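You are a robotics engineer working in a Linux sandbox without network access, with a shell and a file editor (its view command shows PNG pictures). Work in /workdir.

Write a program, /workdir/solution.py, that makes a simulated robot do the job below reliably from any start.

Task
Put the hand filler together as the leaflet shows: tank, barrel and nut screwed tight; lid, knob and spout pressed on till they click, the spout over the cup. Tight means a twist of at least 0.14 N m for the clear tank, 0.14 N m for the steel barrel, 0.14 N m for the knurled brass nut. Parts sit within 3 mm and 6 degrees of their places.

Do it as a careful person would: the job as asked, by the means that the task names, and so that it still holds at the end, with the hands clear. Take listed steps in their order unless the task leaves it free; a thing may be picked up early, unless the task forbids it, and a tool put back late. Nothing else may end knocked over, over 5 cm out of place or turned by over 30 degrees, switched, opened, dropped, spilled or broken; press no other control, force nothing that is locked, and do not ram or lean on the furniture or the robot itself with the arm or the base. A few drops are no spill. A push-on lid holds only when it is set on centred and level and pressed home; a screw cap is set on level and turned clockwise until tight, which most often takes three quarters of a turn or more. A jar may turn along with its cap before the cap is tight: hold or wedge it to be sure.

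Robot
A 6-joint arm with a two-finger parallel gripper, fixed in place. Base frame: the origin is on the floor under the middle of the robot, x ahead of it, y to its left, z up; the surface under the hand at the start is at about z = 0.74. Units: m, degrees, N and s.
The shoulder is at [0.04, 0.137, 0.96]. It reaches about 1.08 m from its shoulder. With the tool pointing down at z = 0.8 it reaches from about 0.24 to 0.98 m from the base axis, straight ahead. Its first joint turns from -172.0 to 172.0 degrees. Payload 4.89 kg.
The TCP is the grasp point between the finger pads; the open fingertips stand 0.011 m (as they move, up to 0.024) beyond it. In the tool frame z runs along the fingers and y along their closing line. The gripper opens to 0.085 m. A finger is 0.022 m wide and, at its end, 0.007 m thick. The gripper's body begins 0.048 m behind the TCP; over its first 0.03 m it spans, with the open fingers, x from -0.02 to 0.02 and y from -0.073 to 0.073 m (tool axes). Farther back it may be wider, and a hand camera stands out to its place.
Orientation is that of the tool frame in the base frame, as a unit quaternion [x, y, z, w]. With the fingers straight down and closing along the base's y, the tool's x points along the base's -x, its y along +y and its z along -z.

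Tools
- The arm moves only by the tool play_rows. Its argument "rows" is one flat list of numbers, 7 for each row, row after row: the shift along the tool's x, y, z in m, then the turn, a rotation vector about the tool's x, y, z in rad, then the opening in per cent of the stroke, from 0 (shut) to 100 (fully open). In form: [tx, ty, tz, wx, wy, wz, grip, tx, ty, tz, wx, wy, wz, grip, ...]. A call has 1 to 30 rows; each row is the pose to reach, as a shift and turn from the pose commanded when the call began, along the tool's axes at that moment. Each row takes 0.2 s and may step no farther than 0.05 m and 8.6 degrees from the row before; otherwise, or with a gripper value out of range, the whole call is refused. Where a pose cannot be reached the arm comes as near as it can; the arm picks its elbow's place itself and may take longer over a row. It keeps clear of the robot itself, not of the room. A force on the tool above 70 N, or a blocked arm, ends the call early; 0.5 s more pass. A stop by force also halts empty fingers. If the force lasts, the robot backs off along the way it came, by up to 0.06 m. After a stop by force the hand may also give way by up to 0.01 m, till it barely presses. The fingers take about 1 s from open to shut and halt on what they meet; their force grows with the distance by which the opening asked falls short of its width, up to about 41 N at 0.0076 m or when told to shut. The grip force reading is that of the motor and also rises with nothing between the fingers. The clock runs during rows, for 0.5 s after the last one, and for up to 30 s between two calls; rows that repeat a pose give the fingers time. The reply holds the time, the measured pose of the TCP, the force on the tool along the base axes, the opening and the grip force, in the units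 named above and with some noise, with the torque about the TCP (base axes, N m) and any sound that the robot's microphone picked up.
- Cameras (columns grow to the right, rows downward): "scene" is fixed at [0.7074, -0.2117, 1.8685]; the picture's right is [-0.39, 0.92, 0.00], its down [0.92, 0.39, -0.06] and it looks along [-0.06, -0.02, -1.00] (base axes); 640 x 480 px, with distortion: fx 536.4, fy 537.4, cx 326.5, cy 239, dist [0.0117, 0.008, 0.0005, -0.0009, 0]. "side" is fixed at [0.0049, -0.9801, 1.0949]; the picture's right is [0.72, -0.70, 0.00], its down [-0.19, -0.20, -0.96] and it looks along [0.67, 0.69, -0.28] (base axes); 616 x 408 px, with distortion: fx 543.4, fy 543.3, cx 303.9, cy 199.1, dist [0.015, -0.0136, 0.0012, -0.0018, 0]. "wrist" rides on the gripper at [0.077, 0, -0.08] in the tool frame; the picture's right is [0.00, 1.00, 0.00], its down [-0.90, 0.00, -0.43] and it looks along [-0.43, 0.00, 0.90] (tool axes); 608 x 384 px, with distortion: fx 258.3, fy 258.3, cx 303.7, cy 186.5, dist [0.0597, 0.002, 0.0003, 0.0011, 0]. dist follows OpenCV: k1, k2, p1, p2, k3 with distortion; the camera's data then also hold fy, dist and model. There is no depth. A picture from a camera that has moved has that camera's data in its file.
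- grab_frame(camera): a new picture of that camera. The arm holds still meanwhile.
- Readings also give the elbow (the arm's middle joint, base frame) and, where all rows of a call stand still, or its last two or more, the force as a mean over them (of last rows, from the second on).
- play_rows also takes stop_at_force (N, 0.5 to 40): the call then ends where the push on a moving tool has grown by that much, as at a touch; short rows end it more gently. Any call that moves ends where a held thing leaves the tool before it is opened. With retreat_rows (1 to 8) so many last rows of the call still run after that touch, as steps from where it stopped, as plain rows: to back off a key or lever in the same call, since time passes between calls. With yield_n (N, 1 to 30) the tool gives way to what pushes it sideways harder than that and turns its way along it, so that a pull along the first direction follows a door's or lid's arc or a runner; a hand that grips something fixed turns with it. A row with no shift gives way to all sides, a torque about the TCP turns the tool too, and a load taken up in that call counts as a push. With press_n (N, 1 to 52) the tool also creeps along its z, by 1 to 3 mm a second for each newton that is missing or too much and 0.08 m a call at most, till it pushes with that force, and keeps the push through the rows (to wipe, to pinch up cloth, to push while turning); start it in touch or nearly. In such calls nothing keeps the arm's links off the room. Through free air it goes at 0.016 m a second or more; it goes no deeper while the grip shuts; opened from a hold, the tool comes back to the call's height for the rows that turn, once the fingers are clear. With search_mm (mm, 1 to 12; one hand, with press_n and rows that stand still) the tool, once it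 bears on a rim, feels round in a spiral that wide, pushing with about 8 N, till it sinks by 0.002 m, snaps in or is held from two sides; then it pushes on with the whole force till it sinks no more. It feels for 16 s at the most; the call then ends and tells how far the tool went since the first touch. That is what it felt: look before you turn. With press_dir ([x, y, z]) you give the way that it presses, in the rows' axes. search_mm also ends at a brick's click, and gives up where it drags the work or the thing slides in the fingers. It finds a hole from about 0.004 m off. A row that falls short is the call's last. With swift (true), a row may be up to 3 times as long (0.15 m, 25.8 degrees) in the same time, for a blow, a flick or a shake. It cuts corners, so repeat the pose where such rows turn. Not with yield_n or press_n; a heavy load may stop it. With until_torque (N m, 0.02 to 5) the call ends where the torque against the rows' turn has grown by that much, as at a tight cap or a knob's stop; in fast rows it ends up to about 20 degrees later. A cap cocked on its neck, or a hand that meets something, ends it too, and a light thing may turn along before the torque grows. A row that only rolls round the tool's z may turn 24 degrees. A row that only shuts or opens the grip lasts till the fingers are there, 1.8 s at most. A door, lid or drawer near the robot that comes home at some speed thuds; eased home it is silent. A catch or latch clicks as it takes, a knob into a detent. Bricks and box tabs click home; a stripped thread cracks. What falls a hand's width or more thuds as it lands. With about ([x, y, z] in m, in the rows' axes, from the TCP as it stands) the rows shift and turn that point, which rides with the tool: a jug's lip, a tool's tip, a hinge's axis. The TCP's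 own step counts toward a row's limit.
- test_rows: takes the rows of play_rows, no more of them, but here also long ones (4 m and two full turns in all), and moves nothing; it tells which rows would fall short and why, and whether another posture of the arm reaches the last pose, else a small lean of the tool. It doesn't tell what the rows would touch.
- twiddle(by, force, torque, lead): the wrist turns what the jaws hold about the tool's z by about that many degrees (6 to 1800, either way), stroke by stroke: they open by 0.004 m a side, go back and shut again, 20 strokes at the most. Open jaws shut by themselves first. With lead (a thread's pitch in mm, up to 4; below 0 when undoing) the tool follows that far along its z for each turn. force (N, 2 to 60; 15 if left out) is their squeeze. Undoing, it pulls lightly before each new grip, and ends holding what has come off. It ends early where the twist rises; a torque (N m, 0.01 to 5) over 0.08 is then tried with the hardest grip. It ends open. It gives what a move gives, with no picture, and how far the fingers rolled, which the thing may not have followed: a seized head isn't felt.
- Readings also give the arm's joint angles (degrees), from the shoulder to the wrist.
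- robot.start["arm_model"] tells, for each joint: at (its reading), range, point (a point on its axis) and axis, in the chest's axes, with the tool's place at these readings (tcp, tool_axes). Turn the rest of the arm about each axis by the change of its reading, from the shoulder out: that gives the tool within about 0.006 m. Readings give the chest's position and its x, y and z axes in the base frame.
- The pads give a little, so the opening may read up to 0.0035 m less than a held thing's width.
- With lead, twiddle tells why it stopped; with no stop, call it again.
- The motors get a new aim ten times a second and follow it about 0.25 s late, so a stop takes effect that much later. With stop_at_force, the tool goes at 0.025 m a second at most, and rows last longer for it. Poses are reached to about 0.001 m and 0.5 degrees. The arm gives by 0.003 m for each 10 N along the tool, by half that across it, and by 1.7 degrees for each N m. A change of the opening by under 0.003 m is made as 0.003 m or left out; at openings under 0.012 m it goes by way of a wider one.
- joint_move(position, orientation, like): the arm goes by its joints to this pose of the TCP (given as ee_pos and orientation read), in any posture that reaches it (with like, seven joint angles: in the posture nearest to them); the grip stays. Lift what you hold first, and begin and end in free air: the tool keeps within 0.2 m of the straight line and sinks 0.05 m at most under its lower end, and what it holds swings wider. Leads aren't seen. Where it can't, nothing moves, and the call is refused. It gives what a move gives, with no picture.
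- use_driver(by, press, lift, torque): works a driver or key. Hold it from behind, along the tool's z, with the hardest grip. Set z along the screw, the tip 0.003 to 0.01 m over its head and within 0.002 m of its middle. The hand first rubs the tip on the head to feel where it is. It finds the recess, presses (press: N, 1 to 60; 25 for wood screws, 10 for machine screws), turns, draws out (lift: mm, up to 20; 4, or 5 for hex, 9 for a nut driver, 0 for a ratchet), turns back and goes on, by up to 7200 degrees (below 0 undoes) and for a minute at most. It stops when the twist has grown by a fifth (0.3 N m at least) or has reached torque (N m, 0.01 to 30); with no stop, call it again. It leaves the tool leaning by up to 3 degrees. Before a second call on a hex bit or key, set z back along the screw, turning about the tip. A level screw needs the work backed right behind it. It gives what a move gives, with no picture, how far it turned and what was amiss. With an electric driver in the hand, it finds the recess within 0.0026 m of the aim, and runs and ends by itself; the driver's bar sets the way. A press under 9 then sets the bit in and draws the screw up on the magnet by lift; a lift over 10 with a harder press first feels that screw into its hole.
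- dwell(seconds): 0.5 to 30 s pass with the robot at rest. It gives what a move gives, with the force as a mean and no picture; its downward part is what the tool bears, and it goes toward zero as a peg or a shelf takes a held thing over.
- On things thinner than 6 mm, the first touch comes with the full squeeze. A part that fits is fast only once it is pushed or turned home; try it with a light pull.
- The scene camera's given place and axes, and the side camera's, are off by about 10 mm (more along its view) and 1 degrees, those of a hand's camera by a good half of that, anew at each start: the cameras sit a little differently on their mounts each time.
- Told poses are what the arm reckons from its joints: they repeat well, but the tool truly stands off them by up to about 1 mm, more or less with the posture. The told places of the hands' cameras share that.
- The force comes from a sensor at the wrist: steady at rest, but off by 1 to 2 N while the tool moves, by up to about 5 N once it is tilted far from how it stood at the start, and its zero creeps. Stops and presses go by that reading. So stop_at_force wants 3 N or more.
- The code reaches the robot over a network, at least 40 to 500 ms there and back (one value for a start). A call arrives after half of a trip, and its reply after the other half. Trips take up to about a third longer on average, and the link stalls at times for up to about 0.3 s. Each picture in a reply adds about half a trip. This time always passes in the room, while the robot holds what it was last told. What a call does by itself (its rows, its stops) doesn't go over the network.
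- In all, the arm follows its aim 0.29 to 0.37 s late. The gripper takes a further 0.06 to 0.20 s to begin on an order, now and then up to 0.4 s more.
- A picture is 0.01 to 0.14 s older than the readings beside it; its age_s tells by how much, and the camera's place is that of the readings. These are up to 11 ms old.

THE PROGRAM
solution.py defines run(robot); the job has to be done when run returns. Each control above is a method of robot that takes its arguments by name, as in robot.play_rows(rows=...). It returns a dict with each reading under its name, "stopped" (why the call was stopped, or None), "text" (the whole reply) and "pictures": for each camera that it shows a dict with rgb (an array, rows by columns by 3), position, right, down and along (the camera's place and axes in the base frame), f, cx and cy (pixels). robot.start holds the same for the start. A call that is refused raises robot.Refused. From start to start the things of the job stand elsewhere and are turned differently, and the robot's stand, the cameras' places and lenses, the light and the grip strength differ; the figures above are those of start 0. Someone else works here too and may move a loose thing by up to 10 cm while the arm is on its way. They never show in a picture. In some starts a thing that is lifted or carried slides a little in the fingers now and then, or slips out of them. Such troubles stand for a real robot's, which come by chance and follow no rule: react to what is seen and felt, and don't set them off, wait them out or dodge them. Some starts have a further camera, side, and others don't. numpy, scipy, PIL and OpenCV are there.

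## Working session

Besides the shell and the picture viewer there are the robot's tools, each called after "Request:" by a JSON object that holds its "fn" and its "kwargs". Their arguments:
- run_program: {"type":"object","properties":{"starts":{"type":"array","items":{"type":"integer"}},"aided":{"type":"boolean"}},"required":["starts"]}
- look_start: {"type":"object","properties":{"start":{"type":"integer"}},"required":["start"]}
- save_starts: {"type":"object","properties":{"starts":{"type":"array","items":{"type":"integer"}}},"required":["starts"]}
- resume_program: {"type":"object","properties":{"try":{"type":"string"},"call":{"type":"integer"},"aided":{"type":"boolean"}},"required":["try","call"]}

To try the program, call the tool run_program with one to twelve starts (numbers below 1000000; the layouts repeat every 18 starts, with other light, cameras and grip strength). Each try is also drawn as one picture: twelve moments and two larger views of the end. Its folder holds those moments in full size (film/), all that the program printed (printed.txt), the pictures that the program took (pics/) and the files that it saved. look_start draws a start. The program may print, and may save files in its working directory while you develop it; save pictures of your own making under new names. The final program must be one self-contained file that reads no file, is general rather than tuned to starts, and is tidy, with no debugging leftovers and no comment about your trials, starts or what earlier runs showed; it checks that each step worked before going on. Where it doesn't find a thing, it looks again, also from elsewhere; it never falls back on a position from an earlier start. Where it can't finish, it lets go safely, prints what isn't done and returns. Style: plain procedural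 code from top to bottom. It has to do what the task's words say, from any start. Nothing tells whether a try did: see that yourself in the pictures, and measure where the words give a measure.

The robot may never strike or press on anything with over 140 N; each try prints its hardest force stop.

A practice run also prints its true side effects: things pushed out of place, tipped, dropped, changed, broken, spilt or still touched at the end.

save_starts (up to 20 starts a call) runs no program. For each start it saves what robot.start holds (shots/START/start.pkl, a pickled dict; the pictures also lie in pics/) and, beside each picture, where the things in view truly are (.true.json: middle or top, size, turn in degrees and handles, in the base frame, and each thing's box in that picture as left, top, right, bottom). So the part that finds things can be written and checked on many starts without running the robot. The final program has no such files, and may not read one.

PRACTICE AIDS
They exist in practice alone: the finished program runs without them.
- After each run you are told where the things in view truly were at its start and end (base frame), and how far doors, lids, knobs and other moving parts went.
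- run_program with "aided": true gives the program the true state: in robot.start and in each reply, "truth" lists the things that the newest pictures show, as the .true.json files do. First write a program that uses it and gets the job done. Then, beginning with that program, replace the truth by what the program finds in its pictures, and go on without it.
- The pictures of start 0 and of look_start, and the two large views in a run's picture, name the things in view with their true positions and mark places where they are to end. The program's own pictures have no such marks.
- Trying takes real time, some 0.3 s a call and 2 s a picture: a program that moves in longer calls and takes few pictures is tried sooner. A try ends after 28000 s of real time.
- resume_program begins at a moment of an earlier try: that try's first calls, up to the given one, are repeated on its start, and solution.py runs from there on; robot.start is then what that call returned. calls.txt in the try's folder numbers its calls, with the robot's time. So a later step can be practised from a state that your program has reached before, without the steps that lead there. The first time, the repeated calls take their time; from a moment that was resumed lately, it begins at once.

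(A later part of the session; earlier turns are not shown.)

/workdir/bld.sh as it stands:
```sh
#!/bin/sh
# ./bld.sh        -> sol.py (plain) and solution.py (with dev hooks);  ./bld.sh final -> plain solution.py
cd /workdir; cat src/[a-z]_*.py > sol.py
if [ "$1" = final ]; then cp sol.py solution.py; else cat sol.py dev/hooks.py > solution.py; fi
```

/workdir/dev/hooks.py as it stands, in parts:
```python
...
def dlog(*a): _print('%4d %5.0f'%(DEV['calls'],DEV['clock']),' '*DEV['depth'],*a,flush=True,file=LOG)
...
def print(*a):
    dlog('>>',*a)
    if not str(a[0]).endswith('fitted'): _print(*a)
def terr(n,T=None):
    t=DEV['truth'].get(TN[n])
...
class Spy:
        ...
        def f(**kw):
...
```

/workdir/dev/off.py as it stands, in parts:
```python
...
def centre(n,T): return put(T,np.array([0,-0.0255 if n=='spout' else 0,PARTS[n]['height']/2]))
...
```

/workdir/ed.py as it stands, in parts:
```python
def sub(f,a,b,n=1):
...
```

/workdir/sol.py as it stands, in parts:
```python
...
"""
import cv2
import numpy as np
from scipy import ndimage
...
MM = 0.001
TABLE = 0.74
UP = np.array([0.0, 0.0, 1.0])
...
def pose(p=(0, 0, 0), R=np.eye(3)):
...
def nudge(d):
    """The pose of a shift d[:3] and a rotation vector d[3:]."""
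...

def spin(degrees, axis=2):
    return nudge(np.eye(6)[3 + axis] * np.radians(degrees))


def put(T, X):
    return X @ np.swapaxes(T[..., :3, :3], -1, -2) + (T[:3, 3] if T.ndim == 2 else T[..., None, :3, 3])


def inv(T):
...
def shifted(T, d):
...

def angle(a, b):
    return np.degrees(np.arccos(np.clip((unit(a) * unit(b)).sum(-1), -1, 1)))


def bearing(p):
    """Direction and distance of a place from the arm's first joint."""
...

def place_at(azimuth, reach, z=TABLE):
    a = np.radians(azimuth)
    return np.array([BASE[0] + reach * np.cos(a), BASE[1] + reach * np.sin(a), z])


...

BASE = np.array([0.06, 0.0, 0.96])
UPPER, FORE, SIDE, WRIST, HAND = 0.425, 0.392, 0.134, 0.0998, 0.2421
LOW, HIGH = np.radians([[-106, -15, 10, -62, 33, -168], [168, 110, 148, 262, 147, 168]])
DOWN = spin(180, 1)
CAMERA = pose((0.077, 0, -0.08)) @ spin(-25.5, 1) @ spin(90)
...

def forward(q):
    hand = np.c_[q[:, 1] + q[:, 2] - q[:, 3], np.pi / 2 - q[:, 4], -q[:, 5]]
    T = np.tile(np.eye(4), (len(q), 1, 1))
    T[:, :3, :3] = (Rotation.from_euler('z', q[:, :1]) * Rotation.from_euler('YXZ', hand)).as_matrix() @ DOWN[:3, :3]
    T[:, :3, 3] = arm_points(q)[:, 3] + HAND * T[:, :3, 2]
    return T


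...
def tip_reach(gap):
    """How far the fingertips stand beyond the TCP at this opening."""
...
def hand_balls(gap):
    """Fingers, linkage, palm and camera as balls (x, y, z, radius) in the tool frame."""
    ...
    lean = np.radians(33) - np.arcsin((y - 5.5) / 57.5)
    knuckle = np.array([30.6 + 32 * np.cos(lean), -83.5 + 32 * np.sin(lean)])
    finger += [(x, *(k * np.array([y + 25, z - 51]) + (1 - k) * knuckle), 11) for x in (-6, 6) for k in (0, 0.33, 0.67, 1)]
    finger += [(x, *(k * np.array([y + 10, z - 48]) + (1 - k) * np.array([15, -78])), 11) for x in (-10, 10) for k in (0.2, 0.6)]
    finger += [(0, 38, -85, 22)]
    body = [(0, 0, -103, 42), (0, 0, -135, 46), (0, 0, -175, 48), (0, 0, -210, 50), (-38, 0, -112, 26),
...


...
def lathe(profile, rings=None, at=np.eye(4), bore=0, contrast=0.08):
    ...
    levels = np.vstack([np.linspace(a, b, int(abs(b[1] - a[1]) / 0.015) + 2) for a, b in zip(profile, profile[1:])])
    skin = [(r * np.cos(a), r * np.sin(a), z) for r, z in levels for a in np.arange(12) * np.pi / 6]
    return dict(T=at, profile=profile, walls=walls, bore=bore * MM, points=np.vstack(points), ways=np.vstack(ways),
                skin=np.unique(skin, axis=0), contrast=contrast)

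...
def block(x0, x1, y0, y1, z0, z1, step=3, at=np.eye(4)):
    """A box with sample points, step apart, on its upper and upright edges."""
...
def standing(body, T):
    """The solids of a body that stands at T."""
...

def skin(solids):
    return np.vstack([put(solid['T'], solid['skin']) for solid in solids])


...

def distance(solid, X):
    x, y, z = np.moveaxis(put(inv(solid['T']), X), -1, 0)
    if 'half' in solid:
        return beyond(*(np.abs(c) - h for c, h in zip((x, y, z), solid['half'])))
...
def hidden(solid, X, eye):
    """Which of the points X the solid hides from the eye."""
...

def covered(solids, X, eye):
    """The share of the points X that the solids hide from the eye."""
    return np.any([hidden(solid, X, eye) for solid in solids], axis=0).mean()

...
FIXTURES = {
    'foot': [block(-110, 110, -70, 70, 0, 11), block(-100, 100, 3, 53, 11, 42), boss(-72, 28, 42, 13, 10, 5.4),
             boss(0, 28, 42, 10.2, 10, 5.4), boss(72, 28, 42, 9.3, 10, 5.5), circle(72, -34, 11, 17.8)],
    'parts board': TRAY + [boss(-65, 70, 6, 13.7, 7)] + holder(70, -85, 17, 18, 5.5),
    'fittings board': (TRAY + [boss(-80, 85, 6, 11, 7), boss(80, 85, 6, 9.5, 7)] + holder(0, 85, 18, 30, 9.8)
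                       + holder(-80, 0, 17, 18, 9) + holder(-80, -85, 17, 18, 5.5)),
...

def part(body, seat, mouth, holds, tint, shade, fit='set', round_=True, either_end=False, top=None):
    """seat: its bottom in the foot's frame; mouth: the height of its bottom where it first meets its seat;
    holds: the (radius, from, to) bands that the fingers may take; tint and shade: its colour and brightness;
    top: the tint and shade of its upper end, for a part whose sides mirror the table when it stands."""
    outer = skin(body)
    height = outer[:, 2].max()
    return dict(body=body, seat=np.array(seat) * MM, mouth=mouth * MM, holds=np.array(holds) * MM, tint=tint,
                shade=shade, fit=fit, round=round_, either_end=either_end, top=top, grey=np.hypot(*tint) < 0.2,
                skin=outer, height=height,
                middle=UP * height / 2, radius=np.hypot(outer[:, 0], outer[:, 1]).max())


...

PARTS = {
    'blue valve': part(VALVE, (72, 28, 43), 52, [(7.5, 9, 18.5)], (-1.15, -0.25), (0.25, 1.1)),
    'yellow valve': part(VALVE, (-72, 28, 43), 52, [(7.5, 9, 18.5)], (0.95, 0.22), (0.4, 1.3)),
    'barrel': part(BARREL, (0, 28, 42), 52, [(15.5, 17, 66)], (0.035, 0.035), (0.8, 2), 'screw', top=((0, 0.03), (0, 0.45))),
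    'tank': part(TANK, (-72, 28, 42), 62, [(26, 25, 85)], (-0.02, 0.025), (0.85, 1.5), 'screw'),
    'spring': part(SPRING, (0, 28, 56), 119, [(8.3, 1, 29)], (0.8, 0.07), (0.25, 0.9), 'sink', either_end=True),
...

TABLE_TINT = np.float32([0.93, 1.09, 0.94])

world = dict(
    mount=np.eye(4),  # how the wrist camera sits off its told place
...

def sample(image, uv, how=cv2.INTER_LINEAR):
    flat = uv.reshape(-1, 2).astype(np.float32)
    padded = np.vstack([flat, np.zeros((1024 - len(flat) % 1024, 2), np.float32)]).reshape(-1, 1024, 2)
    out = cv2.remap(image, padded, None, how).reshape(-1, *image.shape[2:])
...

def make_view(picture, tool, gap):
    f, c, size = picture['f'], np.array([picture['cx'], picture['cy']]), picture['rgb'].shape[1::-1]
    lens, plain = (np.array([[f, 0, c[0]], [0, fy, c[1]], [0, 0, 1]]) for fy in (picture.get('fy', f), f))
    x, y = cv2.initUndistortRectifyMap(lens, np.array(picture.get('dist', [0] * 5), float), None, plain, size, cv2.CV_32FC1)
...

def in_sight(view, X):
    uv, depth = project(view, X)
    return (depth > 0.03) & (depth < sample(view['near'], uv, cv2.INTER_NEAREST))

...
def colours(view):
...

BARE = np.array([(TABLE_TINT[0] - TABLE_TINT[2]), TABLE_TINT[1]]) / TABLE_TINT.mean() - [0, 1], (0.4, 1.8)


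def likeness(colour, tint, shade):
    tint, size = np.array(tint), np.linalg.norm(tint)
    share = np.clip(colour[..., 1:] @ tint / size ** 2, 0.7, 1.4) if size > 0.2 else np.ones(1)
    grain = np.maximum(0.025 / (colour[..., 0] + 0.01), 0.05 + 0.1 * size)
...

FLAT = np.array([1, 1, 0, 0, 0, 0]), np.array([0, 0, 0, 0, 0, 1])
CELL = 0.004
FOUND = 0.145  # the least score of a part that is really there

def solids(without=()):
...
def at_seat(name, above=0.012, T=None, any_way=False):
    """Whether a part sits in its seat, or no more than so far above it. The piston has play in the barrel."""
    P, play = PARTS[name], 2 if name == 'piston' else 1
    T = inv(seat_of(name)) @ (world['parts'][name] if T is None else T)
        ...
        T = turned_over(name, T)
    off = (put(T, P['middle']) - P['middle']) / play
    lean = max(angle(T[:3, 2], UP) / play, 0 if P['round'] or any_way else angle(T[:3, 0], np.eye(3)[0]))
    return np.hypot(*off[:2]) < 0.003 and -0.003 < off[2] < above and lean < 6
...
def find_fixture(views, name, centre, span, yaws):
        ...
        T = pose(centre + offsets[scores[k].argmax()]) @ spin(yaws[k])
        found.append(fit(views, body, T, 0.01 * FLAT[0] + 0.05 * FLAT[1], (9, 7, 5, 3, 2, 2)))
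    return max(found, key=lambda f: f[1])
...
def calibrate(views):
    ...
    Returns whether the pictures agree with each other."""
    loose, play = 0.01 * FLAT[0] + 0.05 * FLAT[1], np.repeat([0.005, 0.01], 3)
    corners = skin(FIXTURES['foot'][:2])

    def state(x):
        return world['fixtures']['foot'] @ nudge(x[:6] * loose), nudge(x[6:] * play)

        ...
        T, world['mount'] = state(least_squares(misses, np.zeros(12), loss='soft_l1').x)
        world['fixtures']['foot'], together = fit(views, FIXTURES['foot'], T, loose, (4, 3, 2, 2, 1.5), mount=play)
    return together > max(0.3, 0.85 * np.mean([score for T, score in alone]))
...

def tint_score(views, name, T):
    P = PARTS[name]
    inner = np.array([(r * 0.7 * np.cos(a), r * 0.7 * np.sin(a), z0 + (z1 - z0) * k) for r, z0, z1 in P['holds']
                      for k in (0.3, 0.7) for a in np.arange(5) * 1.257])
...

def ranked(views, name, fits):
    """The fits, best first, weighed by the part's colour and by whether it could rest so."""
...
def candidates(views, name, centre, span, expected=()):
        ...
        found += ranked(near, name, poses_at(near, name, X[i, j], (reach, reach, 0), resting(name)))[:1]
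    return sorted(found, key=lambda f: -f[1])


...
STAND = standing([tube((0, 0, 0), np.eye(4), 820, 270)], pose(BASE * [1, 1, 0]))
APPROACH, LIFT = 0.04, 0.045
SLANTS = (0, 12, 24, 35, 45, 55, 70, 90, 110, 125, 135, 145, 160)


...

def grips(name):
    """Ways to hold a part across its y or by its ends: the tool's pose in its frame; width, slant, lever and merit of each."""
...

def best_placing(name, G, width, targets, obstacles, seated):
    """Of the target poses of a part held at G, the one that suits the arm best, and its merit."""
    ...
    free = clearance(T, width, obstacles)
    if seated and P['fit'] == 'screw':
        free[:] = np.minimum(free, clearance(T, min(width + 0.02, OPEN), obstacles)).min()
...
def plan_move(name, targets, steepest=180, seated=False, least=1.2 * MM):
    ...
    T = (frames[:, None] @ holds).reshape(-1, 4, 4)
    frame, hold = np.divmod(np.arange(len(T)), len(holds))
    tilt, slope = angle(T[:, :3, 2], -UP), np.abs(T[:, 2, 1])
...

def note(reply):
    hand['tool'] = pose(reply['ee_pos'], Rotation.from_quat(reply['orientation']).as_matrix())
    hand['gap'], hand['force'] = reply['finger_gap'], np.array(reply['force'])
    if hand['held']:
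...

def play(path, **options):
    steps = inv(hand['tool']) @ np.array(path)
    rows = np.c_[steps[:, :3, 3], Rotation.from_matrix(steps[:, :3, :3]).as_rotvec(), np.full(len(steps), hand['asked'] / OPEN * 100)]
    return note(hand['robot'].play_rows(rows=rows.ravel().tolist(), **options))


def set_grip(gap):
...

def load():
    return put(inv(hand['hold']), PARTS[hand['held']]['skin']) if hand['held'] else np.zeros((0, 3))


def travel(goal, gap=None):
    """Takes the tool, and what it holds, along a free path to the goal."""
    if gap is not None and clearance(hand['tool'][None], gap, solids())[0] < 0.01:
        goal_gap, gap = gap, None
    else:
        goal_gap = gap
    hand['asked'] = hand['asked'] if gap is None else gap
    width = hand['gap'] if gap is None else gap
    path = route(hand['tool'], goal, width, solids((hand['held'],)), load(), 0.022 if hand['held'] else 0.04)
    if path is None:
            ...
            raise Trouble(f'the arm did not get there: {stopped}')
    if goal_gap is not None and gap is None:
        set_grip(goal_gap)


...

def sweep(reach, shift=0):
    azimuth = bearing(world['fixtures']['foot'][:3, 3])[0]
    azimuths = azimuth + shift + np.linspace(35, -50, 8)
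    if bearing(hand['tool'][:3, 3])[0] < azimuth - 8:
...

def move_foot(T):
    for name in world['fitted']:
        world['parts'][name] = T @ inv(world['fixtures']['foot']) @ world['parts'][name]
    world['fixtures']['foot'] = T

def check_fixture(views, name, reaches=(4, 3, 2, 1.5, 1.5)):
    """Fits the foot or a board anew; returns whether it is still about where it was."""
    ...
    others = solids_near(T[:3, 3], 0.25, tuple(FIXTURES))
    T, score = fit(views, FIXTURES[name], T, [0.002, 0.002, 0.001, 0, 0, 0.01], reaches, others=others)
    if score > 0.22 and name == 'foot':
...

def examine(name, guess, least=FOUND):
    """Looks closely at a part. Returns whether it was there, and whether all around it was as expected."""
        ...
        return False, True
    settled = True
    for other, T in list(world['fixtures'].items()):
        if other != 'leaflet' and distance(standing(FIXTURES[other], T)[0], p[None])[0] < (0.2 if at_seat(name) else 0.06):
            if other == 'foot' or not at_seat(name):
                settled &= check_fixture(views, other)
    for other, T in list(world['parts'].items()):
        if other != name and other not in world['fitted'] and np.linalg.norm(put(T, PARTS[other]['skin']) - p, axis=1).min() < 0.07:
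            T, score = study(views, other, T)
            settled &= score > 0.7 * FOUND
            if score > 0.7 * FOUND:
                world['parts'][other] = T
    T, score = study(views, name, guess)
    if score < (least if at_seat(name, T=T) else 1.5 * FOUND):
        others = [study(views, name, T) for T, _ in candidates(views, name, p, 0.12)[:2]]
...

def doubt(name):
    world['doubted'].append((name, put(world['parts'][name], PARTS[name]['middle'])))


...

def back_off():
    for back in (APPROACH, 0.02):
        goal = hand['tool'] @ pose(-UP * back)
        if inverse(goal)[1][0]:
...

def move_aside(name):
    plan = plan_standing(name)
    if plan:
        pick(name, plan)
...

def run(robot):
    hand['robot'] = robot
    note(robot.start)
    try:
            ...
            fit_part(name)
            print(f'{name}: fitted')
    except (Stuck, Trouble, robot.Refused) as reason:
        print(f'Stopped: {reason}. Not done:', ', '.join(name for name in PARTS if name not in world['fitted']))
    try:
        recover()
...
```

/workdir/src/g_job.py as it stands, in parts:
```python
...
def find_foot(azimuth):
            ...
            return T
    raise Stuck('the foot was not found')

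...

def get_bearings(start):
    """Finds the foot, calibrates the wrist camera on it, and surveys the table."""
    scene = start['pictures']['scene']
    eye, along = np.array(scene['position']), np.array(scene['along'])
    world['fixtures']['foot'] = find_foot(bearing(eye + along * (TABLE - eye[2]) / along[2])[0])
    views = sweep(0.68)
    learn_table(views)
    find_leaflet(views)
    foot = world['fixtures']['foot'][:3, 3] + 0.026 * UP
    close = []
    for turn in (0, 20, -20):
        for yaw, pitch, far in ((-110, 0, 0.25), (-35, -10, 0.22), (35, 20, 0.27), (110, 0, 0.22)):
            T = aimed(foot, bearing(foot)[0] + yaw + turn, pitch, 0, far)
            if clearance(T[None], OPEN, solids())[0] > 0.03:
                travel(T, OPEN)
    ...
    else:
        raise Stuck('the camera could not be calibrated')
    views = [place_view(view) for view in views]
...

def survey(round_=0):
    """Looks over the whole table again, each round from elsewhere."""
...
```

```bash
cd /workdir; ls -la src solution.py sol.py; cat ed.py; ls runs | tail -3; awk 'length>120{print FILENAME":"FNR": "$0}' src/*.py
```

```text
-rw-r--r-- 1 agent agent 78006 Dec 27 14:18 sol.py
-rw-r--r-- 1 agent agent 83223 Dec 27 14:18 solution.py

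src:
total 100
drwxr-xr-x 2 agent agent  4096 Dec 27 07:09 .
drwxr-xr-x 9 agent agent  4096 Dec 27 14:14 ..
-rw-r--r-- 1 agent agent 11069 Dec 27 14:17 a_geometry.py
-rw-r--r-- 1 agent agent  5764 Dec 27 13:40 b_things.py
-rw-r--r-- 1 agent agent 11109 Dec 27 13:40 c_vision.py
-rw-r--r-- 1 agent agent 14526 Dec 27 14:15 d_finding.py
-rw-r--r-- 1 agent agent 14310 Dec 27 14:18 e_planning.py
-rw-r--r-- 1 agent agent  4183 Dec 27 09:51 f_motion.py
-rw-r--r-- 1 agent agent 17045 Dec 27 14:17 g_job.py
def sub(f,a,b,n=1):
    f='src/'+[x for x in __import__('os').listdir('src') if x.startswith(f+'_')][0] if len(f)==1 else f
    s=open(f).read(); assert s.count(a)>=1,(f,a); open(f,'w').write(s.replace(a,b) if n==0 else s.replace(a,b,n))
031_start147
031_start148
031_start149
src/a_geometry.py:134:     finger += [(x, y + t, z - s, r) for x in (-6, 6) for t, s, r in ((7, 20, 6.5), (8.5, 29, 8), (11, 38, 10), (14, 48, 13))]
src/a_geometry.py:137:     finger += [(x, *(k * np.array([y + 25, z - 51]) + (1 - k) * knuckle), 11) for x in (-6, 6) for k in (0, 0.33, 0.67, 1)]
src/a_geometry.py:138:     finger += [(x, *(k * np.array([y + 10, z - 48]) + (1 - k) * np.array([15, -78])), 11) for x in (-10, 10) for k in (0.2, 0.6)]
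src/b_things.py:18: TRAY = [block(-130, 130, -140, 140, 0, 6, 999), block(-130, -126, -140, 140, 0, 10, 8), block(126, 130, -140, 140, 0, 10, 8),
src/b_things.py:49:                  (9.7, 77), (9.7, 14), (0, 14)], [(13, 0), (16.5, 0), (16.3, 16), (15.3, 67), (12.5, 77), (9.7, 77)], contrast=0.06)]
src/b_things.py:64: CUP = [lathe([(0, 0), (16.7, 0), (18.4, 18), (20.1, 36), (17.7, 36), (14.7, 4), (0, 4)], [(16.7, 0), (20.1, 36), (17.7, 36), (14.7, 4)])]
src/b_things.py:71:     'barrel': part(BARREL, (0, 28, 42), 52, [(15.5, 17, 66)], (0.035, 0.035), (0.8, 2), 'screw', top=((0, 0.03), (0, 0.45))),
src/c_vision.py:35:     x, y = cv2.initUndistortRectifyMap(lens, np.array(picture.get('dist', [0] * 5), float), None, plain, size, cv2.CV_32FC1)
src/c_vision.py:92:         P = (put(view['C'] @ T, X[k]).astype(np.float32) + (offsets @ view['C'][:3, :3].T).astype(np.float32)[:, None]).T
src/c_vision.py:133:         return centre @ nudge(x) @ inv(centre) @ T, [dict(v, C=C, eye=inv(C)[:3, 3]) for v, C in zip(views, cameras)], seat
src/c_vision.py:212:         total[seen] += likeness(sample(colours(view), uv), tint, shade) * (sample(strange_edges(view, strange), uv) if strange else 1)
src/d_finding.py:97:             X[np.all(np.abs(put(inv(top['T']), X)[:, :2]) < top['half'][:2], axis=1), 2] = top['T'][2, 3] + top['half'][2]
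src/d_finding.py:219:     doubts = sum(other == name and np.linalg.norm(p - put(T, PARTS[name]['middle'])) < 0.015 for other, p in world['doubted'])
src/d_finding.py:225:     return sorted([(T, score * tint_score(views, name, T) ** 0.5 * could_rest(name, T)) for T, score in fits], key=lambda f: -f[1])
src/d_finding.py:229:     """Scored poses of a part: where it is expected, and at the places within span of the centre that have its colour."""
src/d_finding.py:246:         found += [(T, 1.5 * score) for T, score in ranked(near, name, [refine(near, name, T, 0.002)])] if near else [(T, 0.2)]
src/e_planning.py:112:     return sum((np.linalg.norm(T[..., :3, 3] - S[:3, 3], axis=-1) < 0.03) & (np.abs(T - S)[..., :3, :3].max((-1, -2)) < 0.3)
src/e_planning.py:117:     """Ways to hold a part across its y or by its ends: the tool's pose in its frame; width, slant, lever and merit of each."""
src/e_planning.py:124:                 spots = [(across, depth) for across in ((-6, 0, 6) if slant % 180 else (0,)) for depth in (2, 3.5, 5, 8, 12)]
src/e_planning.py:133:                             merit = 20 * (1 - np.exp(-touch.sum() / 20)) - 300 * abs(X[touch, 0].mean()) - 100 * (r + deep)
src/e_planning.py:137:             poses.append(pose(P['middle']) @ spin(90, 1) @ DOWN @ spin(90) @ pose(UP * (depth * MM - tip_reach(P['height']))))
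src/e_planning.py:190:     frames = np.array([end @ spin(roll + level * (1 - 2 * k)) for k, end in enumerate(ends) for roll in range(0, 360, 10)])
src/e_planning.py:261:                 plan = plan_move(name, np.array([spot @ spin(yaw) @ T for T in turns for yaw in crosswise]), least=least)
src/f_motion.py:40:     rows = np.c_[steps[:, :3, 3], Rotation.from_matrix(steps[:, :3, :3]).as_rotvec(), np.full(len(steps), hand['asked'] / OPEN * 100)]
src/g_job.py:5: EASIEST_FIRST = ('cup', 'lid', 'strainer', 'ring', 'nut', 'knob', 'blue valve', 'yellow valve', 'spout', 'tank', 'barrel',
src/g_job.py:58:             places[name] = [T for T, score in candidates(views, name, foot[:3, 3], 0.76, expected) if score > 0.5 * FOUND]
src/g_job.py:125:     coil = put(seat_of('spring'), np.array([0.007 * spin(a)[:3, 0] for a in range(0, 360, 15)]) + UP * PARTS['spring']['height'])
src/g_job.py:142:         if other != 'leaflet' and distance(standing(FIXTURES[other], T)[0], p[None])[0] < (0.2 if at_seat(name) else 0.06):
src/g_job.py:146:         if other != name and other not in world['fitted'] and np.linalg.norm(put(T, PARTS[other]['skin']) - p, axis=1).min() < 0.07:
src/g_job.py:264:     """Lowers the held part into its seat with a light touch; where it meets a rim, it gives way and feels for the opening."""
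```

```bash
cd /workdir; cp sol.py dev/sol_pretidy.py; cp -r src dev/src_pretidy; cat > x_.py <<'E'
from ed import sub
# geometry
sub('a',"""    finger += [(x, y + t, z - s, r) for x in (-6, 6) for t, s, r in ((7, 20, 6.5), (8.5, 29, 8), (11, 38, 10), (14, 48, 13))]
""","""    finger += [(x, y + t, z - s, r) for x in (-6, 6)
               for t, s, r in ((7, 20, 6.5), (8.5, 29, 8), (11, 38, 10), (14, 48, 13))]
""")
sub('a',"""    knuckle = np.array([30.6 + 32 * np.cos(lean), -83.5 + 32 * np.sin(lean)])
    finger += [(x, *(k * np.array([y + 25, z - 51]) + (1 - k) * knuckle), 11) for x in (-6, 6) for k in (0, 0.33, 0.67, 1)]
    finger += [(x, *(k * np.array([y + 10, z - 48]) + (1 - k) * np.array([15, -78])), 11) for x in (-10, 10) for k in (0.2, 0.6)]
""","""    outer_link = np.array([[30.6 + 32 * np.cos(lean), -83.5 + 32 * np.sin(lean)], [y + 25, z - 51]])
    inner_link = np.array([[15, -78], [y + 10, z - 48]])
    finger += [(x, *([1 - k, k] @ outer_link), 11) for x in (-6, 6) for k in (0, 0.33, 0.67, 1)]
    finger += [(x, *([1 - k, k] @ inner_link), 11) for x in (-10, 10) for k in (0.2, 0.6)]
""")
sub('a',"""def spin(degrees, axis=2):
""",'''def spin(degrees, axis=2):
    """The pose of a turn about x, y or z."""
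''')
sub('a',"""def put(T, X):
""",'''def put(T, X):
    """The points X of a frame, given in the frame in which that one has the pose (or the poses) T."""
''')
sub('a',"""def angle(a, b):
""",'''def angle(a, b):
    """The angle between directions, in degrees."""
''')
sub('a',"""def place_at(azimuth, reach, z=TABLE):
    a = np.radians(azimuth)
    return np.array([BASE[0] + reach * np.cos(a), BASE[1] + reach * np.sin(a), z])
""",'''def place_at(azimuth, reach):
    """The place on the table that has this bearing."""
    a = np.radians(azimuth)
    return np.array([BASE[0] + reach * np.cos(a), BASE[1] + reach * np.sin(a), TABLE])
''')
sub('a',"""BASE = np.array([0.06, 0.0, 0.96])
UPPER, FORE, SIDE, WRIST, HAND = 0.425, 0.392, 0.134, 0.0998, 0.2421
LOW, HIGH = np.radians([[-106, -15, 10, -62, 33, -168], [168, 110, 148, 262, 147, 168]])
""","""BASE = np.array([0.06, 0.0, 0.96])  # where the first two joint axes cross
UPPER, FORE, SIDE, WRIST, HAND = 0.425, 0.392, 0.134, 0.0998, 0.2421  # the lengths of the links
LOW, HIGH = np.radians([[-106, -15, 10, -62, 33, -168], [168, 110, 148, 262, 147, 168]])  # the joint ranges in use
""")
sub('a',"""def forward(q):
    hand = np.c_[q[:, 1] + q[:, 2] - q[:, 3], np.pi / 2 - q[:, 4], -q[:, 5]]
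    T = np.tile(np.eye(4), (len(q), 1, 1))
    T[:, :3, :3] = (Rotation.from_euler('z', q[:, :1]) * Rotation.from_euler('YXZ', hand)).as_matrix() @ DOWN[:3, :3]
""",'''def forward(q):
    """Tool poses for rows of joint angles."""
    wrist = np.c_[q[:, 1] + q[:, 2] - q[:, 3], np.pi / 2 - q[:, 4], -q[:, 5]]
    T = np.tile(np.eye(4), (len(q), 1, 1))
    T[:, :3, :3] = (Rotation.from_euler('z', q[:, :1]) * Rotation.from_euler('YXZ', wrist)).as_matrix() @ DOWN[:3, :3]
''')
sub('a',"""def skin(solids):
    return np.vstack([put(solid['T'], solid['skin']) for solid in solids])
""",'''def skin(body):
    """Points spread over the surface of a body."""
    return np.vstack([put(solid['T'], solid['skin']) for solid in body])
''')
sub('a',"""def distance(solid, X):
""",'''def distance(solid, X):
    """Signed distance of the points X from a solid."""
''')
sub('a','''def covered(solids, X, eye):
    """The share of the points X that the solids hide from the eye."""
    return np.any([hidden(solid, X, eye) for solid in solids], axis=0).mean()''','''def covered(others, X, eye):
    """The share of the points X that other solids hide from the eye."""
    return np.any([hidden(solid, X, eye) for solid in others], axis=0).mean()''')
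sub('a',"""    skin = [(r * np.cos(a), r * np.sin(a), z) for r, z in levels for a in np.arange(12) * np.pi / 6]
""","""    surface = [(r * np.cos(a), r * np.sin(a), z) for r, z in levels for a in np.arange(12) * np.pi / 6]
""")
sub('a',"skin=np.unique(skin, axis=0)","skin=np.unique(surface, axis=0)")
# things
sub('b',"""TRAY = [block(-130, 130, -140, 140, 0, 6, 999), block(-130, -126, -140, 140, 0, 10, 8), block(126, 130, -140, 140, 0, 10, 8),
        block(""","""TRAY = [block(-130, 130, -140, 140, 0, 6, 999),
        block(-130, -126, -140, 140, 0, 10, 8), block(126, 130, -140, 140, 0, 10, 8),
        block(""")
sub('b',"""(9.7, 77), (9.7, 14), (0, 14)], [(13, 0),""","""(9.7, 77), (9.7, 14), (0, 14)],
                [(13, 0),""")
sub('b',"""(14.7, 4), (0, 4)], [(16.7, 0),""","""(14.7, 4), (0, 4)],
             [(16.7, 0),""")
sub('b',"""(0.8, 2), 'screw', top=""","""(0.8, 2), 'screw',
                   top=""")
sub('b',"""PARTS = {
""","""PARTS = {  # in the order of the leaflet
""")
sub('b','''    """seat: its bottom in the foot's frame; mouth: the height of its bottom where it first meets its seat;
    holds: the (radius, from, to) bands that the fingers may take; tint and shade: its colour and brightness;
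    top: the tint and shade of its upper end, for a part whose sides mirror the table when it stands."""
''','''    """The description of a part.

    seat: its bottom in the foot's frame; mouth: the height of its bottom where it first meets its seat;
    holds: the (radius, from, to) bands that the fingers may take; tint and shade: its colour and brightness;
    fastening: whether it is set in, let sink out of the fingers' reach, pressed on or screwed on;
    top: the tint and shade of its upper end, for a part whose sides mirror the table when it stands."""
''')
sub('b',"shade, fit='set', round_","shade, fastening='set', round_")
sub('b',"""                shade=shade, fit=fit, round=round_, either_end=either_end, top=top, grey=np.hypot(*tint) < 0.2,
                skin=outer, height=height,
                middle=UP * height / 2, radius=np.hypot(outer[:, 0], outer[:, 1]).max())
""","""                shade=shade, fastening=fastening, round=round_, either_end=either_end, top=top,
                grey=np.hypot(*tint) < 0.2, skin=outer, height=height, middle=UP * height / 2,
                radius=np.hypot(outer[:, 0], outer[:, 1]).max())
""")
sub('e',"P['fit']","P['fastening']",0); sub('g',"P['fit']","P['fastening']",0)
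# vision
sub('c',"""TABLE_TINT = np.float32([0.93, 1.09, 0.94])
""","""TABLE_TINT = np.float32([0.93, 1.09, 0.94])  # the table top's colour in white light
BARE = np.array([TABLE_TINT[0] - TABLE_TINT[2], TABLE_TINT[1]]) / TABLE_TINT.mean() - [0, 1], (0.4, 1.8)
""")
sub('c',"""BARE = np.array([(TABLE_TINT[0] - TABLE_TINT[2]), TABLE_TINT[1]]) / TABLE_TINT.mean() - [0, 1], (0.4, 1.8)


def likeness(colour, tint, shade):
""",'''def likeness(colour, tint, shade):
    """From 0 to 1, how well colours agree with a tint and a range of brightness."""
''')
sub('c',"""def sample(image, uv, how=cv2.INTER_LINEAR):
""",'''def sample(image, uv, how=cv2.INTER_LINEAR):
    """The values of an image at any array of pixels."""
''')
sub('c',"""def make_view(picture, tool, gap):
""",'''def make_view(picture, tool, gap):
    """A picture freed of distortion, with the pose of its camera."""
''')
sub('c',"""    x, y = cv2.initUndistortRectifyMap(lens, np.array(picture.get('dist', [0] * 5), float), None, plain, size, cv2.CV_32FC1)
""","""    distortion = np.array(picture.get('dist', [0] * 5), float)
    x, y = cv2.initUndistortRectifyMap(lens, distortion, None, plain, size, cv2.CV_32FC1)
""")
sub('c',"""def in_sight(view, X):
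""",'''def in_sight(view, X):
    """Which of the points X lie in the picture and are not behind the hand."""
''')
sub('c',"""        P = (put(view['C'] @ T, X[k]).astype(np.float32) + (offsets @ view['C'][:3, :3].T).astype(np.float32)[:, None]).T
""","""        shifts = (offsets @ view['C'][:3, :3].T).astype(np.float32)
        P = (put(view['C'] @ T, X[k]).astype(np.float32) + shifts[:, None]).T
""")
sub('c',"""        return centre @ nudge(x) @ inv(centre) @ T, [dict(v, C=C, eye=inv(C)[:3, 3]) for v, C in zip(views, cameras)], seat
""","""        placed = [dict(view, C=C, eye=inv(C)[:3, 3]) for view, C in zip(views, cameras)]
        return centre @ nudge(x) @ inv(centre) @ T, placed, seat
""")
sub('c',"""        total[seen] += likeness(sample(colours(view), uv), tint, shade) * (sample(strange_edges(view, strange), uv) if strange else 1)
""","""        weight = sample(strange_edges(view, strange), uv) if strange else 1
        total[seen] += weight * likeness(sample(colours(view), uv), tint, shade)
""")
# finding
sub('d',"""FLAT = np.array([1, 1, 0, 0, 0, 0]), np.array([0, 0, 0, 0, 0, 1])
CELL = 0.004
""","""FLAT = np.array([0.01, 0.01, 0, 0, 0, 0.05])  # how far the first guess of a thing on the table may be off
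CELL = 0.004  # the step of the search grid
""")
sub('d',"0.01 * FLAT[0] + 0.05 * FLAT[1], (9,","FLAT, (9,")
sub('d',"""    loose, play = 0.01 * FLAT[0] + 0.05 * FLAT[1], np.repeat([0.005, 0.01], 3)
    corners = skin(FIXTURES['foot'][:2])
""","""    slack, corners = np.repeat([0.005, 0.01], 3), skin(FIXTURES['foot'][:2])
""")
sub('d',"nudge(x[:6] * loose), nudge(x[6:] * play)","nudge(x[:6] * FLAT), nudge(x[6:] * slack)")
sub('d',"T, loose, (4, 3, 2, 2, 1.5), mount=play)","T, FLAT, (4, 3, 2, 2, 1.5), mount=slack)")
sub('d',"P, play = PARTS[name], 2 if","P, slack = PARTS[name], 2 if")
sub('d',"P['middle']) / play","P['middle']) / slack")
sub('d',"UP) / play,","UP) / slack,")
sub('d',"""            X[np.all(np.abs(put(inv(top['T']), X)[:, :2]) < top['half'][:2], axis=1), 2] = top['T'][2, 3] + top['half'][2]
""","""            over = np.all(np.abs(put(inv(top['T']), X)[:, :2]) < top['half'][:2], axis=1)
            X[over, 2] = top['T'][2, 3] + top['half'][2]
""")
sub('d',"""def tint_score(views, name, T):
""",'''def tint_score(views, name, T):
    """How well the pictures show a part's colour where it would be."""
''')
sub('d',"""    doubts = sum(other == name and np.linalg.norm(p - put(T, PARTS[name]['middle'])) < 0.015 for other, p in world['doubted'])
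""","""    middle = put(T, PARTS[name]['middle'])
    doubts = sum(other == name and np.linalg.norm(p - middle) < 0.015 for other, p in world['doubted'])
""")
sub('d',"""def ranked(views, name, fits):""",'''def best_first(fits):
    return sorted(fits, key=lambda f: -f[1])


def ranked(views, name, fits):''')
sub('d',"""    return sorted([(T, score * tint_score(views, name, T) ** 0.5 * could_rest(name, T)) for T, score in fits], key=lambda f: -f[1])
""","""    return best_first([(T, score * tint_score(views, name, T) ** 0.5 * could_rest(name, T)) for T, score in fits])
""")
sub('d','''    """Scored poses of a part: where it is expected, and at the places within span of the centre that have its colour."""''',
 '''    """Scored poses of a part: where it is expected, and wherever its colour shows within span of the centre."""''')
sub('d',"""        found += [(T, 1.5 * score) for T, score in ranked(near, name, [refine(near, name, T, 0.002)])] if near else [(T, 0.2)]
""","""        T, score = ranked(near, name, [refine(near, name, T, 0.002)])[0] if near else (T, FOUND)
        found.append((T, 1.5 * score))
""")
sub('d',"""    return sorted(found, key=lambda f: -f[1])
""","""    return best_first(found)
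""")
# planning
sub('e',"""APPROACH, LIFT = 0.04, 0.045
SLANTS = (0, 12, 24, 35, 45, 55, 70, 90, 110, 125, 135, 145, 160)
""","""APPROACH, LIFT = 0.04, 0.045  # the straight ways to a grasp and up from it
SLANTS = (0, 12, 24, 35, 45, 55, 70, 90, 110, 125, 135, 145, 160)  # angles between the fingers and a part's axis
""")
sub('e',"""    return sum((np.linalg.norm(T[..., :3, 3] - S[:3, 3], axis=-1) < 0.03) & (np.abs(T - S)[..., :3, :3].max((-1, -2)) < 0.3)
               for S in world['shunned'])
""","""    differences = [np.abs(T - S) for S in world['shunned']]
    return sum((np.linalg.norm(D[..., :3, 3], axis=-1) < 0.03) & (D[..., :3, :3].max((-1, -2)) < 0.3)
               for D in differences)
""")
s=open('src/e_planning.py').read(); i=s.index('def grips(name)'); j=s.index('def best_placing')
s=s[:i]+'''def side_grips(P, r, z0, z1):
    """Ways to hold a part across a band of radius r that reaches from z0 to z1."""
    line, tip = np.arange(z0, z1, 0.5 * MM)[:, None] * UP, tip_reach(2 * r)
    heights = np.linspace(z0 + 3 * MM, z1 - 3 * MM, min(int((z1 - z0) / 0.004) + 1, 6))
    ways = []
    for slant in np.unique(np.r_[SLANTS, -np.array(SLANTS), 180]):
        for z, across, depth in product(heights, (-6, 0, 6) if slant % 180 else (0,), (2, 3.5, 5, 8, 12)):
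            G = pose(UP * z) @ spin(slant, 1) @ DOWN @ pose((across * MM, 0, depth * MM - tip))
            X = put(inv(G), line)
            touch = (np.abs(X[:, 0]) < 0.0105) & (X[:, 2] < tip - 0.5 * MM) & (X[:, 2] > tip - 0.025)
            if touch.sum() >= 10:
                inside = put(inv(G), P['skin'])
                deep = tip - inside[np.abs(inside[:, 0]) < 0.02, 2].min(initial=tip)
                merit = 20 * (1 - np.exp(-touch.sum() / 20)) - 300 * abs(X[touch, 0].mean()) - 100 * (r + deep)
                ways.append((G, (2 * r, abs(slant), abs(line[touch, 2].mean() - P['height'] / 2), merit)))
    return ways


def grips(name):
    """All ways to hold a part: the tool's poses in its frame, and the width, slant, lever and merit of each."""
    P = PARTS[name]
    if 'grips' not in P:
        ways = [way for band in P['holds'] for way in side_grips(P, *band)]
        by_its_ends = pose(P['middle']) @ spin(90, 1) @ DOWN @ spin(90)
        for depth in (-2, 1, 4, 8) if P['height'] < OPEN - 0.006 else ():
            G = by_its_ends @ pose(UP * (depth * MM - tip_reach(P['height'])))
            ways.append((G, (P['height'], 90, 0, 0.5 * depth - 8)))
        P['grips'] = [np.array(column) for column in zip(*ways)]
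    return P['grips']


def worth(free, least=1.2 * MM):
    """The merit of a clearance."""
    return np.where(free > least, -14 * np.exp(-np.abs(free) / 0.002), -np.inf)


def strain(tilt):
    """What it costs to lean the hand by so many degrees."""
    return 0.07 * tilt + 0.002 * tilt ** 2


'''+s[j:]
open('src/e_planning.py','w').write(s)
sub('a',"import cv2\n","from itertools import product\n\nimport cv2\n")
sub('e',"""    frames = np.array([end @ spin(roll + level * (1 - 2 * k)) for k, end in enumerate(ends) for roll in range(0, 360, 10)])
""","""    frames = np.array([end @ spin(roll + sign * level) for end, sign in zip(ends, (1, -1))
                       for roll in range(0, 360, 10)])
""")
sub('e',"frame, hold = np.divmod(np.arange(len(T)), len(holds))","hold = np.arange(len(T)) % len(holds)")
sub('e',"""                plan = plan_move(name, np.array([spot @ spin(yaw) @ T for T in turns for yaw in crosswise]), least=least)
""","""                targets = np.array([spot @ spin(yaw) @ T for T in turns for yaw in crosswise])
                plan = plan_move(name, targets, least=least)
""")
# motion
sub('f',"""def note(reply):
""",'''def note(reply):
    """Takes in the readings of a reply, and notices when the held part is lost."""
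''')
sub('f',"""def play(path, **options):
    steps = inv(hand['tool']) @ np.array(path)
    rows = np.c_[steps[:, :3, 3], Rotation.from_matrix(steps[:, :3, :3]).as_rotvec(), np.full(len(steps), hand['asked'] / OPEN * 100)]
""",'''def play(path, **options):
    """Moves the tool through poses in the base frame."""
    steps = inv(hand['tool']) @ np.array(path)
    grip = np.full(len(steps), hand['asked'] / OPEN * 100)
    rows = np.c_[steps[:, :3, 3], Rotation.from_matrix(steps[:, :3, :3]).as_rotvec(), grip]
''')
sub('f',"""def load():
""",'''def load():
    """The surface of the held part, in the tool frame."""
''')
sub('f','''    """Takes the tool, and what it holds, along a free path to the goal."""
    if gap is not None and clearance(hand['tool'][None], gap, solids())[0] < 0.01:
        goal_gap, gap = gap, None
    else:
        goal_gap = gap
    hand['asked'] = hand['asked'] if gap is None else gap
    width = hand['gap'] if gap is None else gap
''','''    """Takes the tool, and what it holds, along a free path to the goal.

    The fingers go to the given gap on the way or, where there is no room for that, afterwards."""
    on_the_way = gap is not None and clearance(hand['tool'][None], gap, solids())[0] >= 0.01
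    if on_the_way:
        hand['asked'] = gap
    width = gap if on_the_way else hand['gap']
''')
sub('f',"""    if goal_gap is not None and gap is None:
        set_grip(goal_gap)
""","""    if gap is not None and not on_the_way:
        set_grip(gap)
""")
# job
sub('g',"""'spout', 'tank', 'barrel',
                 'piston', 'spring')""","""'spout', 'tank',
                 'barrel', 'piston', 'spring')""")
sub('g',"""def sweep(reach, shift=0):
""",'''def sweep(reach, shift=0):
    """Pictures of the table along an arc to both sides of the foot."""
''')
sub('g',"""            places[name] = [T for T, score in candidates(views, name, foot[:3, 3], 0.76, expected) if score > 0.5 * FOUND]
""","""            found = candidates(views, name, foot[:3, 3], 0.76, expected)
            places[name] = [T for T, score in found if score > 0.5 * FOUND]
""")
sub('g',"""def move_foot(T):
""",'''def move_foot(T):
    """Notes a new pose of the foot, and of all that is fitted to it."""
''')
sub('g',"""def check_fixture(views, name, reaches=(4, 3, 2, 1.5, 1.5)):""","""def check_fixture(views, name):""")
sub('g',"0, 0, 0.01], reaches, others=others)","0, 0, 0.01], others=others)")
sub('g',"""    coil = put(seat_of('spring'), np.array([0.007 * spin(a)[:3, 0] for a in range(0, 360, 15)]) + UP * PARTS['spring']['height'])
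""","""    around = np.array([0.007 * spin(a)[:3, 0] for a in range(0, 360, 15)])
    coil = put(seat_of('spring'), around + UP * PARTS['spring']['height'])
""")
sub('g',"""    settled = True
    for other, T in list(world['fixtures'].items()):
        if other != 'leaflet' and distance(standing(FIXTURES[other], T)[0], p[None])[0] < (0.2 if at_seat(name) else 0.06):
            if other == 'foot' or not at_seat(name):
                settled &= check_fixture(views, other)
    for other, T in list(world['parts'].items()):
        if other != name and other not in world['fitted'] and np.linalg.norm(put(T, PARTS[other]['skin']) - p, axis=1).min() < 0.07:
            T, score = study(views, other, T)
            settled &= score > 0.7 * FOUND
            if score > 0.7 * FOUND:
                world['parts'][other] = T
    T, score = study(views, name, guess)
""","""    settled = check_surroundings(views, name, p)
    T, score = study(views, name, guess)
""")
sub('g',"""def examine(name, guess, least=FOUND):""",'''def check_surroundings(views, name, p):
    """Fits anew what stands near the part at p; returns whether all of it was still there."""
    settled = True
    for other, T in list(world['fixtures'].items()):
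        close = distance(standing(FIXTURES[other], T)[0], p[None])[0] < 0.06
        if other == 'foot' if at_seat(name) else close and other != 'leaflet':
            settled &= check_fixture(views, other)
    for other, T in list(world['parts'].items()):
        close = np.linalg.norm(put(T, PARTS[other]['skin']) - p, axis=1).min() < 0.07
        if close and other != name and other not in world['fitted']:
            T, score = study(views, other, T)
            if score > 0.7 * FOUND:
                world['parts'][other] = T
            else:
                settled = False
    return settled


def examine(name, guess, least=FOUND):''')
sub('g',"""        if other == 'foot' if at_seat(name) else close and other != 'leaflet':
""","""        if (other == 'foot') if at_seat(name) else (close and other != 'leaflet'):
""")
sub('g','''    """Lowers the held part into its seat with a light touch; where it meets a rim, it gives way and feels for the opening."""''',
 '''    """Lowers the held part into its seat with a light touch. On a rim, it gives way and feels for the opening."""''')
sub('g',"""def doubt(name):
""",'''def doubt(name):
    """Trusts a fit of the part at this place less from now on."""
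''')
sub('g',"""def back_off():
""",'''def back_off():
    """Draws the fingers straight back or, where the arm cannot do that, up."""
''')
sub('g',"""def move_aside(name):
""",'''def move_aside(name):
    """Moves a part to a free spot, upright if it can; returns whether there was a way to."""
''')
sub('g',"""def run(robot):
""",'''def run(robot):
    """Does the whole job."""
''')
sub('g',"""            print(f'{name}: fitted')
""","""            print(f'{name}: fitted')
        world['fitted'].remove('cup')  # the one part that still stands loose gets a last look
        fit_part('cup')
""")
E
python x_.py && ./bld.sh && awk 'length>120{print FILENAME":"FNR": "$0}' src/*.py; grep -n "place_at(.*,.*,.*)" src/*.py | grep -v "find_fixture\|look_down\|np.array(\[place_at"; python - <<'E'
import sys; sys.path[:0]=['dev']
import numpy as np, sol, sol_pretidy as old
for g in (0,0.03,0.085): assert np.allclose(sol.hand_balls(g),old.hand_balls(g))
for n in sol.PARTS:
    a,b=sol.grips(n),old.grips(n); assert np.allclose(a[0],b[0]) and np.allclose(a[1],b[1]),n
print('same',sol.BARE,old.BARE)
E
```

```text
src/e_planning.py:240:     release = seat_of(name) if P['fastening'] != 'sink' else shifted(seat_of(name), UP * (P['mouth'] - P['seat'][2] - 0.014))
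same (array([-0.01013513,  0.10472977]), (0.4, 1.8)) (array([-0.01013513,  0.10472977]), (0.4, 1.8))
```

```bash
cd /workdir; python - <<'E'
import glob,json
from sol import *
out={}
for f in sorted(glob.glob('shots/*/**/*scene*.true.json',recursive=True)):
    t=json.load(open(f)); t=t if isinstance(t,list) else t.get('things',t)
    s=int(f.split('/')[1]); d={x['name']:x for x in t}
    if s%18 not in out and 'filler foot' in d:
        out[s%18]=[tuple(np.round(bearing(np.array(d[n]['centre'])),2).tolist()) if n in d else None for n in ('filler foot','filler parts board','filler fittings board','hand filler leaflet')]
for k in sorted(out): print(k,out[k])
E
```

```text
0 [(-26.69, 0.63), (2.34, 0.64), None, None]
1 [(65.64, 0.59), None, None, None]
2 [(41.33, 0.76), None, None, None]
3 [(60.08, 0.65), (93.4, 0.57), None, None]
4 [(-28.5, 0.66), (7.69, 0.57), None, None]
5 [(-23.66, 0.65), None, None, None]
6 [(66.76, 0.72), None, None, None]
7 [(-27.95, 0.72), (-2.55, 0.61), None, None]
8 [(-19.76, 0.55), (8.43, 0.57), None, None]
9 [(-28.22, 0.65), (-0.29, 0.58), None, None]
10 [(-20.32, 0.56), None, (-39.36, 0.75), None]
11 [(-24.63, 0.74), None, None, None]
12 [(-20.03, 0.58), None, (-39.66, 0.74), None]
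13 [(23.05, 0.69), (47.05, 0.63), None, None]
14 [(-22.36, 0.72), (3.89, 0.66), None, None]
15 [(-21.25, 0.62), (10.99, 0.59), None, None]
16 [(59.5, 0.68), None, None, None]
17 [(-26.57, 0.68), None, None, None]
```

```bash
cd /workdir; cat > x_.py <<'E'
from ed import sub
sub('e',"""    release = seat_of(name) if P['fastening'] != 'sink' else shifted(seat_of(name), UP * (P['mouth'] - P['seat'][2] - 0.014))
""","""    release = shifted(seat_of(name), UP * (P['mouth'] - P['seat'][2] - 0.014) * (P['fastening'] == 'sink'))
""")
sub('g',"raise Stuck('the foot was not found')","raise Trouble('the foot was not found')")
sub('g',"raise Stuck('the camera could not be calibrated')","raise Trouble('the camera could not be calibrated')")
sub('g','''def get_bearings(start):
    """Finds the foot, calibrates the wrist camera on it, and surveys the table."""
    scene = start['pictures']['scene']
    eye, along = np.array(scene['position']), np.array(scene['along'])
    world['fixtures']['foot'] = find_foot(bearing(eye + along * (TABLE - eye[2]) / along[2])[0])
    views = sweep(0.68)
''','''def first_survey(azimuth):
    """Finds the foot, calibrates the wrist camera on it, and notes where everything lies."""
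    world.update(mount=np.eye(4), fixtures={}, edge=None)
    world['fixtures']['foot'] = find_foot(azimuth)
    views = sweep(0.68)
''')
sub('g','''def survey(round_=0):''','''def get_bearings(start):
    """Surveys the table, beginning where the fixed camera is aimed, and from further aside if that fails."""
    scene = start['pictures']['scene']
    eye, along = np.array(scene['position']), np.array(scene['along'])
    azimuth = bearing(eye + along * (TABLE - eye[2]) / along[2])[0]
    for aside in (0, 8, -8):
        try:
            return first_survey(azimuth + aside)
        except Trouble as trouble:
            print(f'survey: {trouble}')
    raise Stuck('the table could not be surveyed')


def survey(round_=0):''')
s=open('src/g_job.py').read(); i=s.index('def run(robot)')
s=s[:i]+'''def clear_hand():
    """Puts down whatever is still held, and lifts the hand clear of the work."""
    try:
        recover()
    except Trouble:
        if hand['held']:
            straight(shifted(hand['tool'], UP * (TABLE - hand['tool'][2, 3])), stop_at_force=4)
            let_go()
    straight(shifted(hand['tool'], UP * 0.06), 0.03)


def run(robot):
    """Does the whole job."""
    hand['robot'] = robot
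    note(robot.start)
    try:
        get_bearings(robot.start)
        for name in PARTS:
            fit_part(name)
            print(f'{name}: fitted')
        world['fitted'].remove('cup')  # the one part that still stands loose gets a last look
        fit_part('cup')
        print('The hand filler is together.')
    except Exception as reason:
        print(f'Stopped: {reason}. Not done:', ', '.join(name for name in PARTS if name not in world['fitted']))
    try:
        clear_hand()
    except (Trouble, robot.Refused) as reason:
        print(f'The hand could not be lifted clear: {reason}')
'''
open('src/g_job.py','w').write(s)
sub('dev/hooks.py',"""    dlog('>>',*a)
""","""    dlog('>>',*a)
    if str(a[0]).startswith('Stopped') and not isinstance(sys.exc_info()[1],Stuck): _print(traceback.format_exc()[-1500:])
""")
E
python x_.py && ./bld.sh && awk 'length>120{print FILENAME":"FNR": "$0}' src/*.py; cat > t36.py <<'E'
from t21 import *
d=sorted(glob.glob('runs/030_start1[12]*'))
for r in d:
    n=len(glob.glob(r+'/v*.pkl')); vs=W(r[5:],n-1,n)
    if 'cup' not in world['fitted']: continue
    world['fitted'].remove('cup'); T,s=study(vs,'cup',world['parts']['cup']); print(r,round(s,2),at_seat('cup',0.0022,T),((inv(seat_of('cup'))@T)[:3,3]*1000).round(1))
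E
OMP_NUM_THREADS=1 python t36.py
```

```text
runs/030_start111 0.55 True [-0.3  0.2  0.3]
runs/030_start112 0.49 True [-0.2  0.9 -0.5]
runs/030_start114 0.64 True [-0.4  0.8  1. ]
runs/030_start126 0.32 True [0.5 0.3 0.6]
runs/030_start128 0.55 True [ 1.  -0.1  1. ]
```

```bash
cd /workdir; ./bld.sh final; grep -c DEV solution.py; python -c "import solution"; cp solution.py dev/final_v1.py
```

```text
0
```

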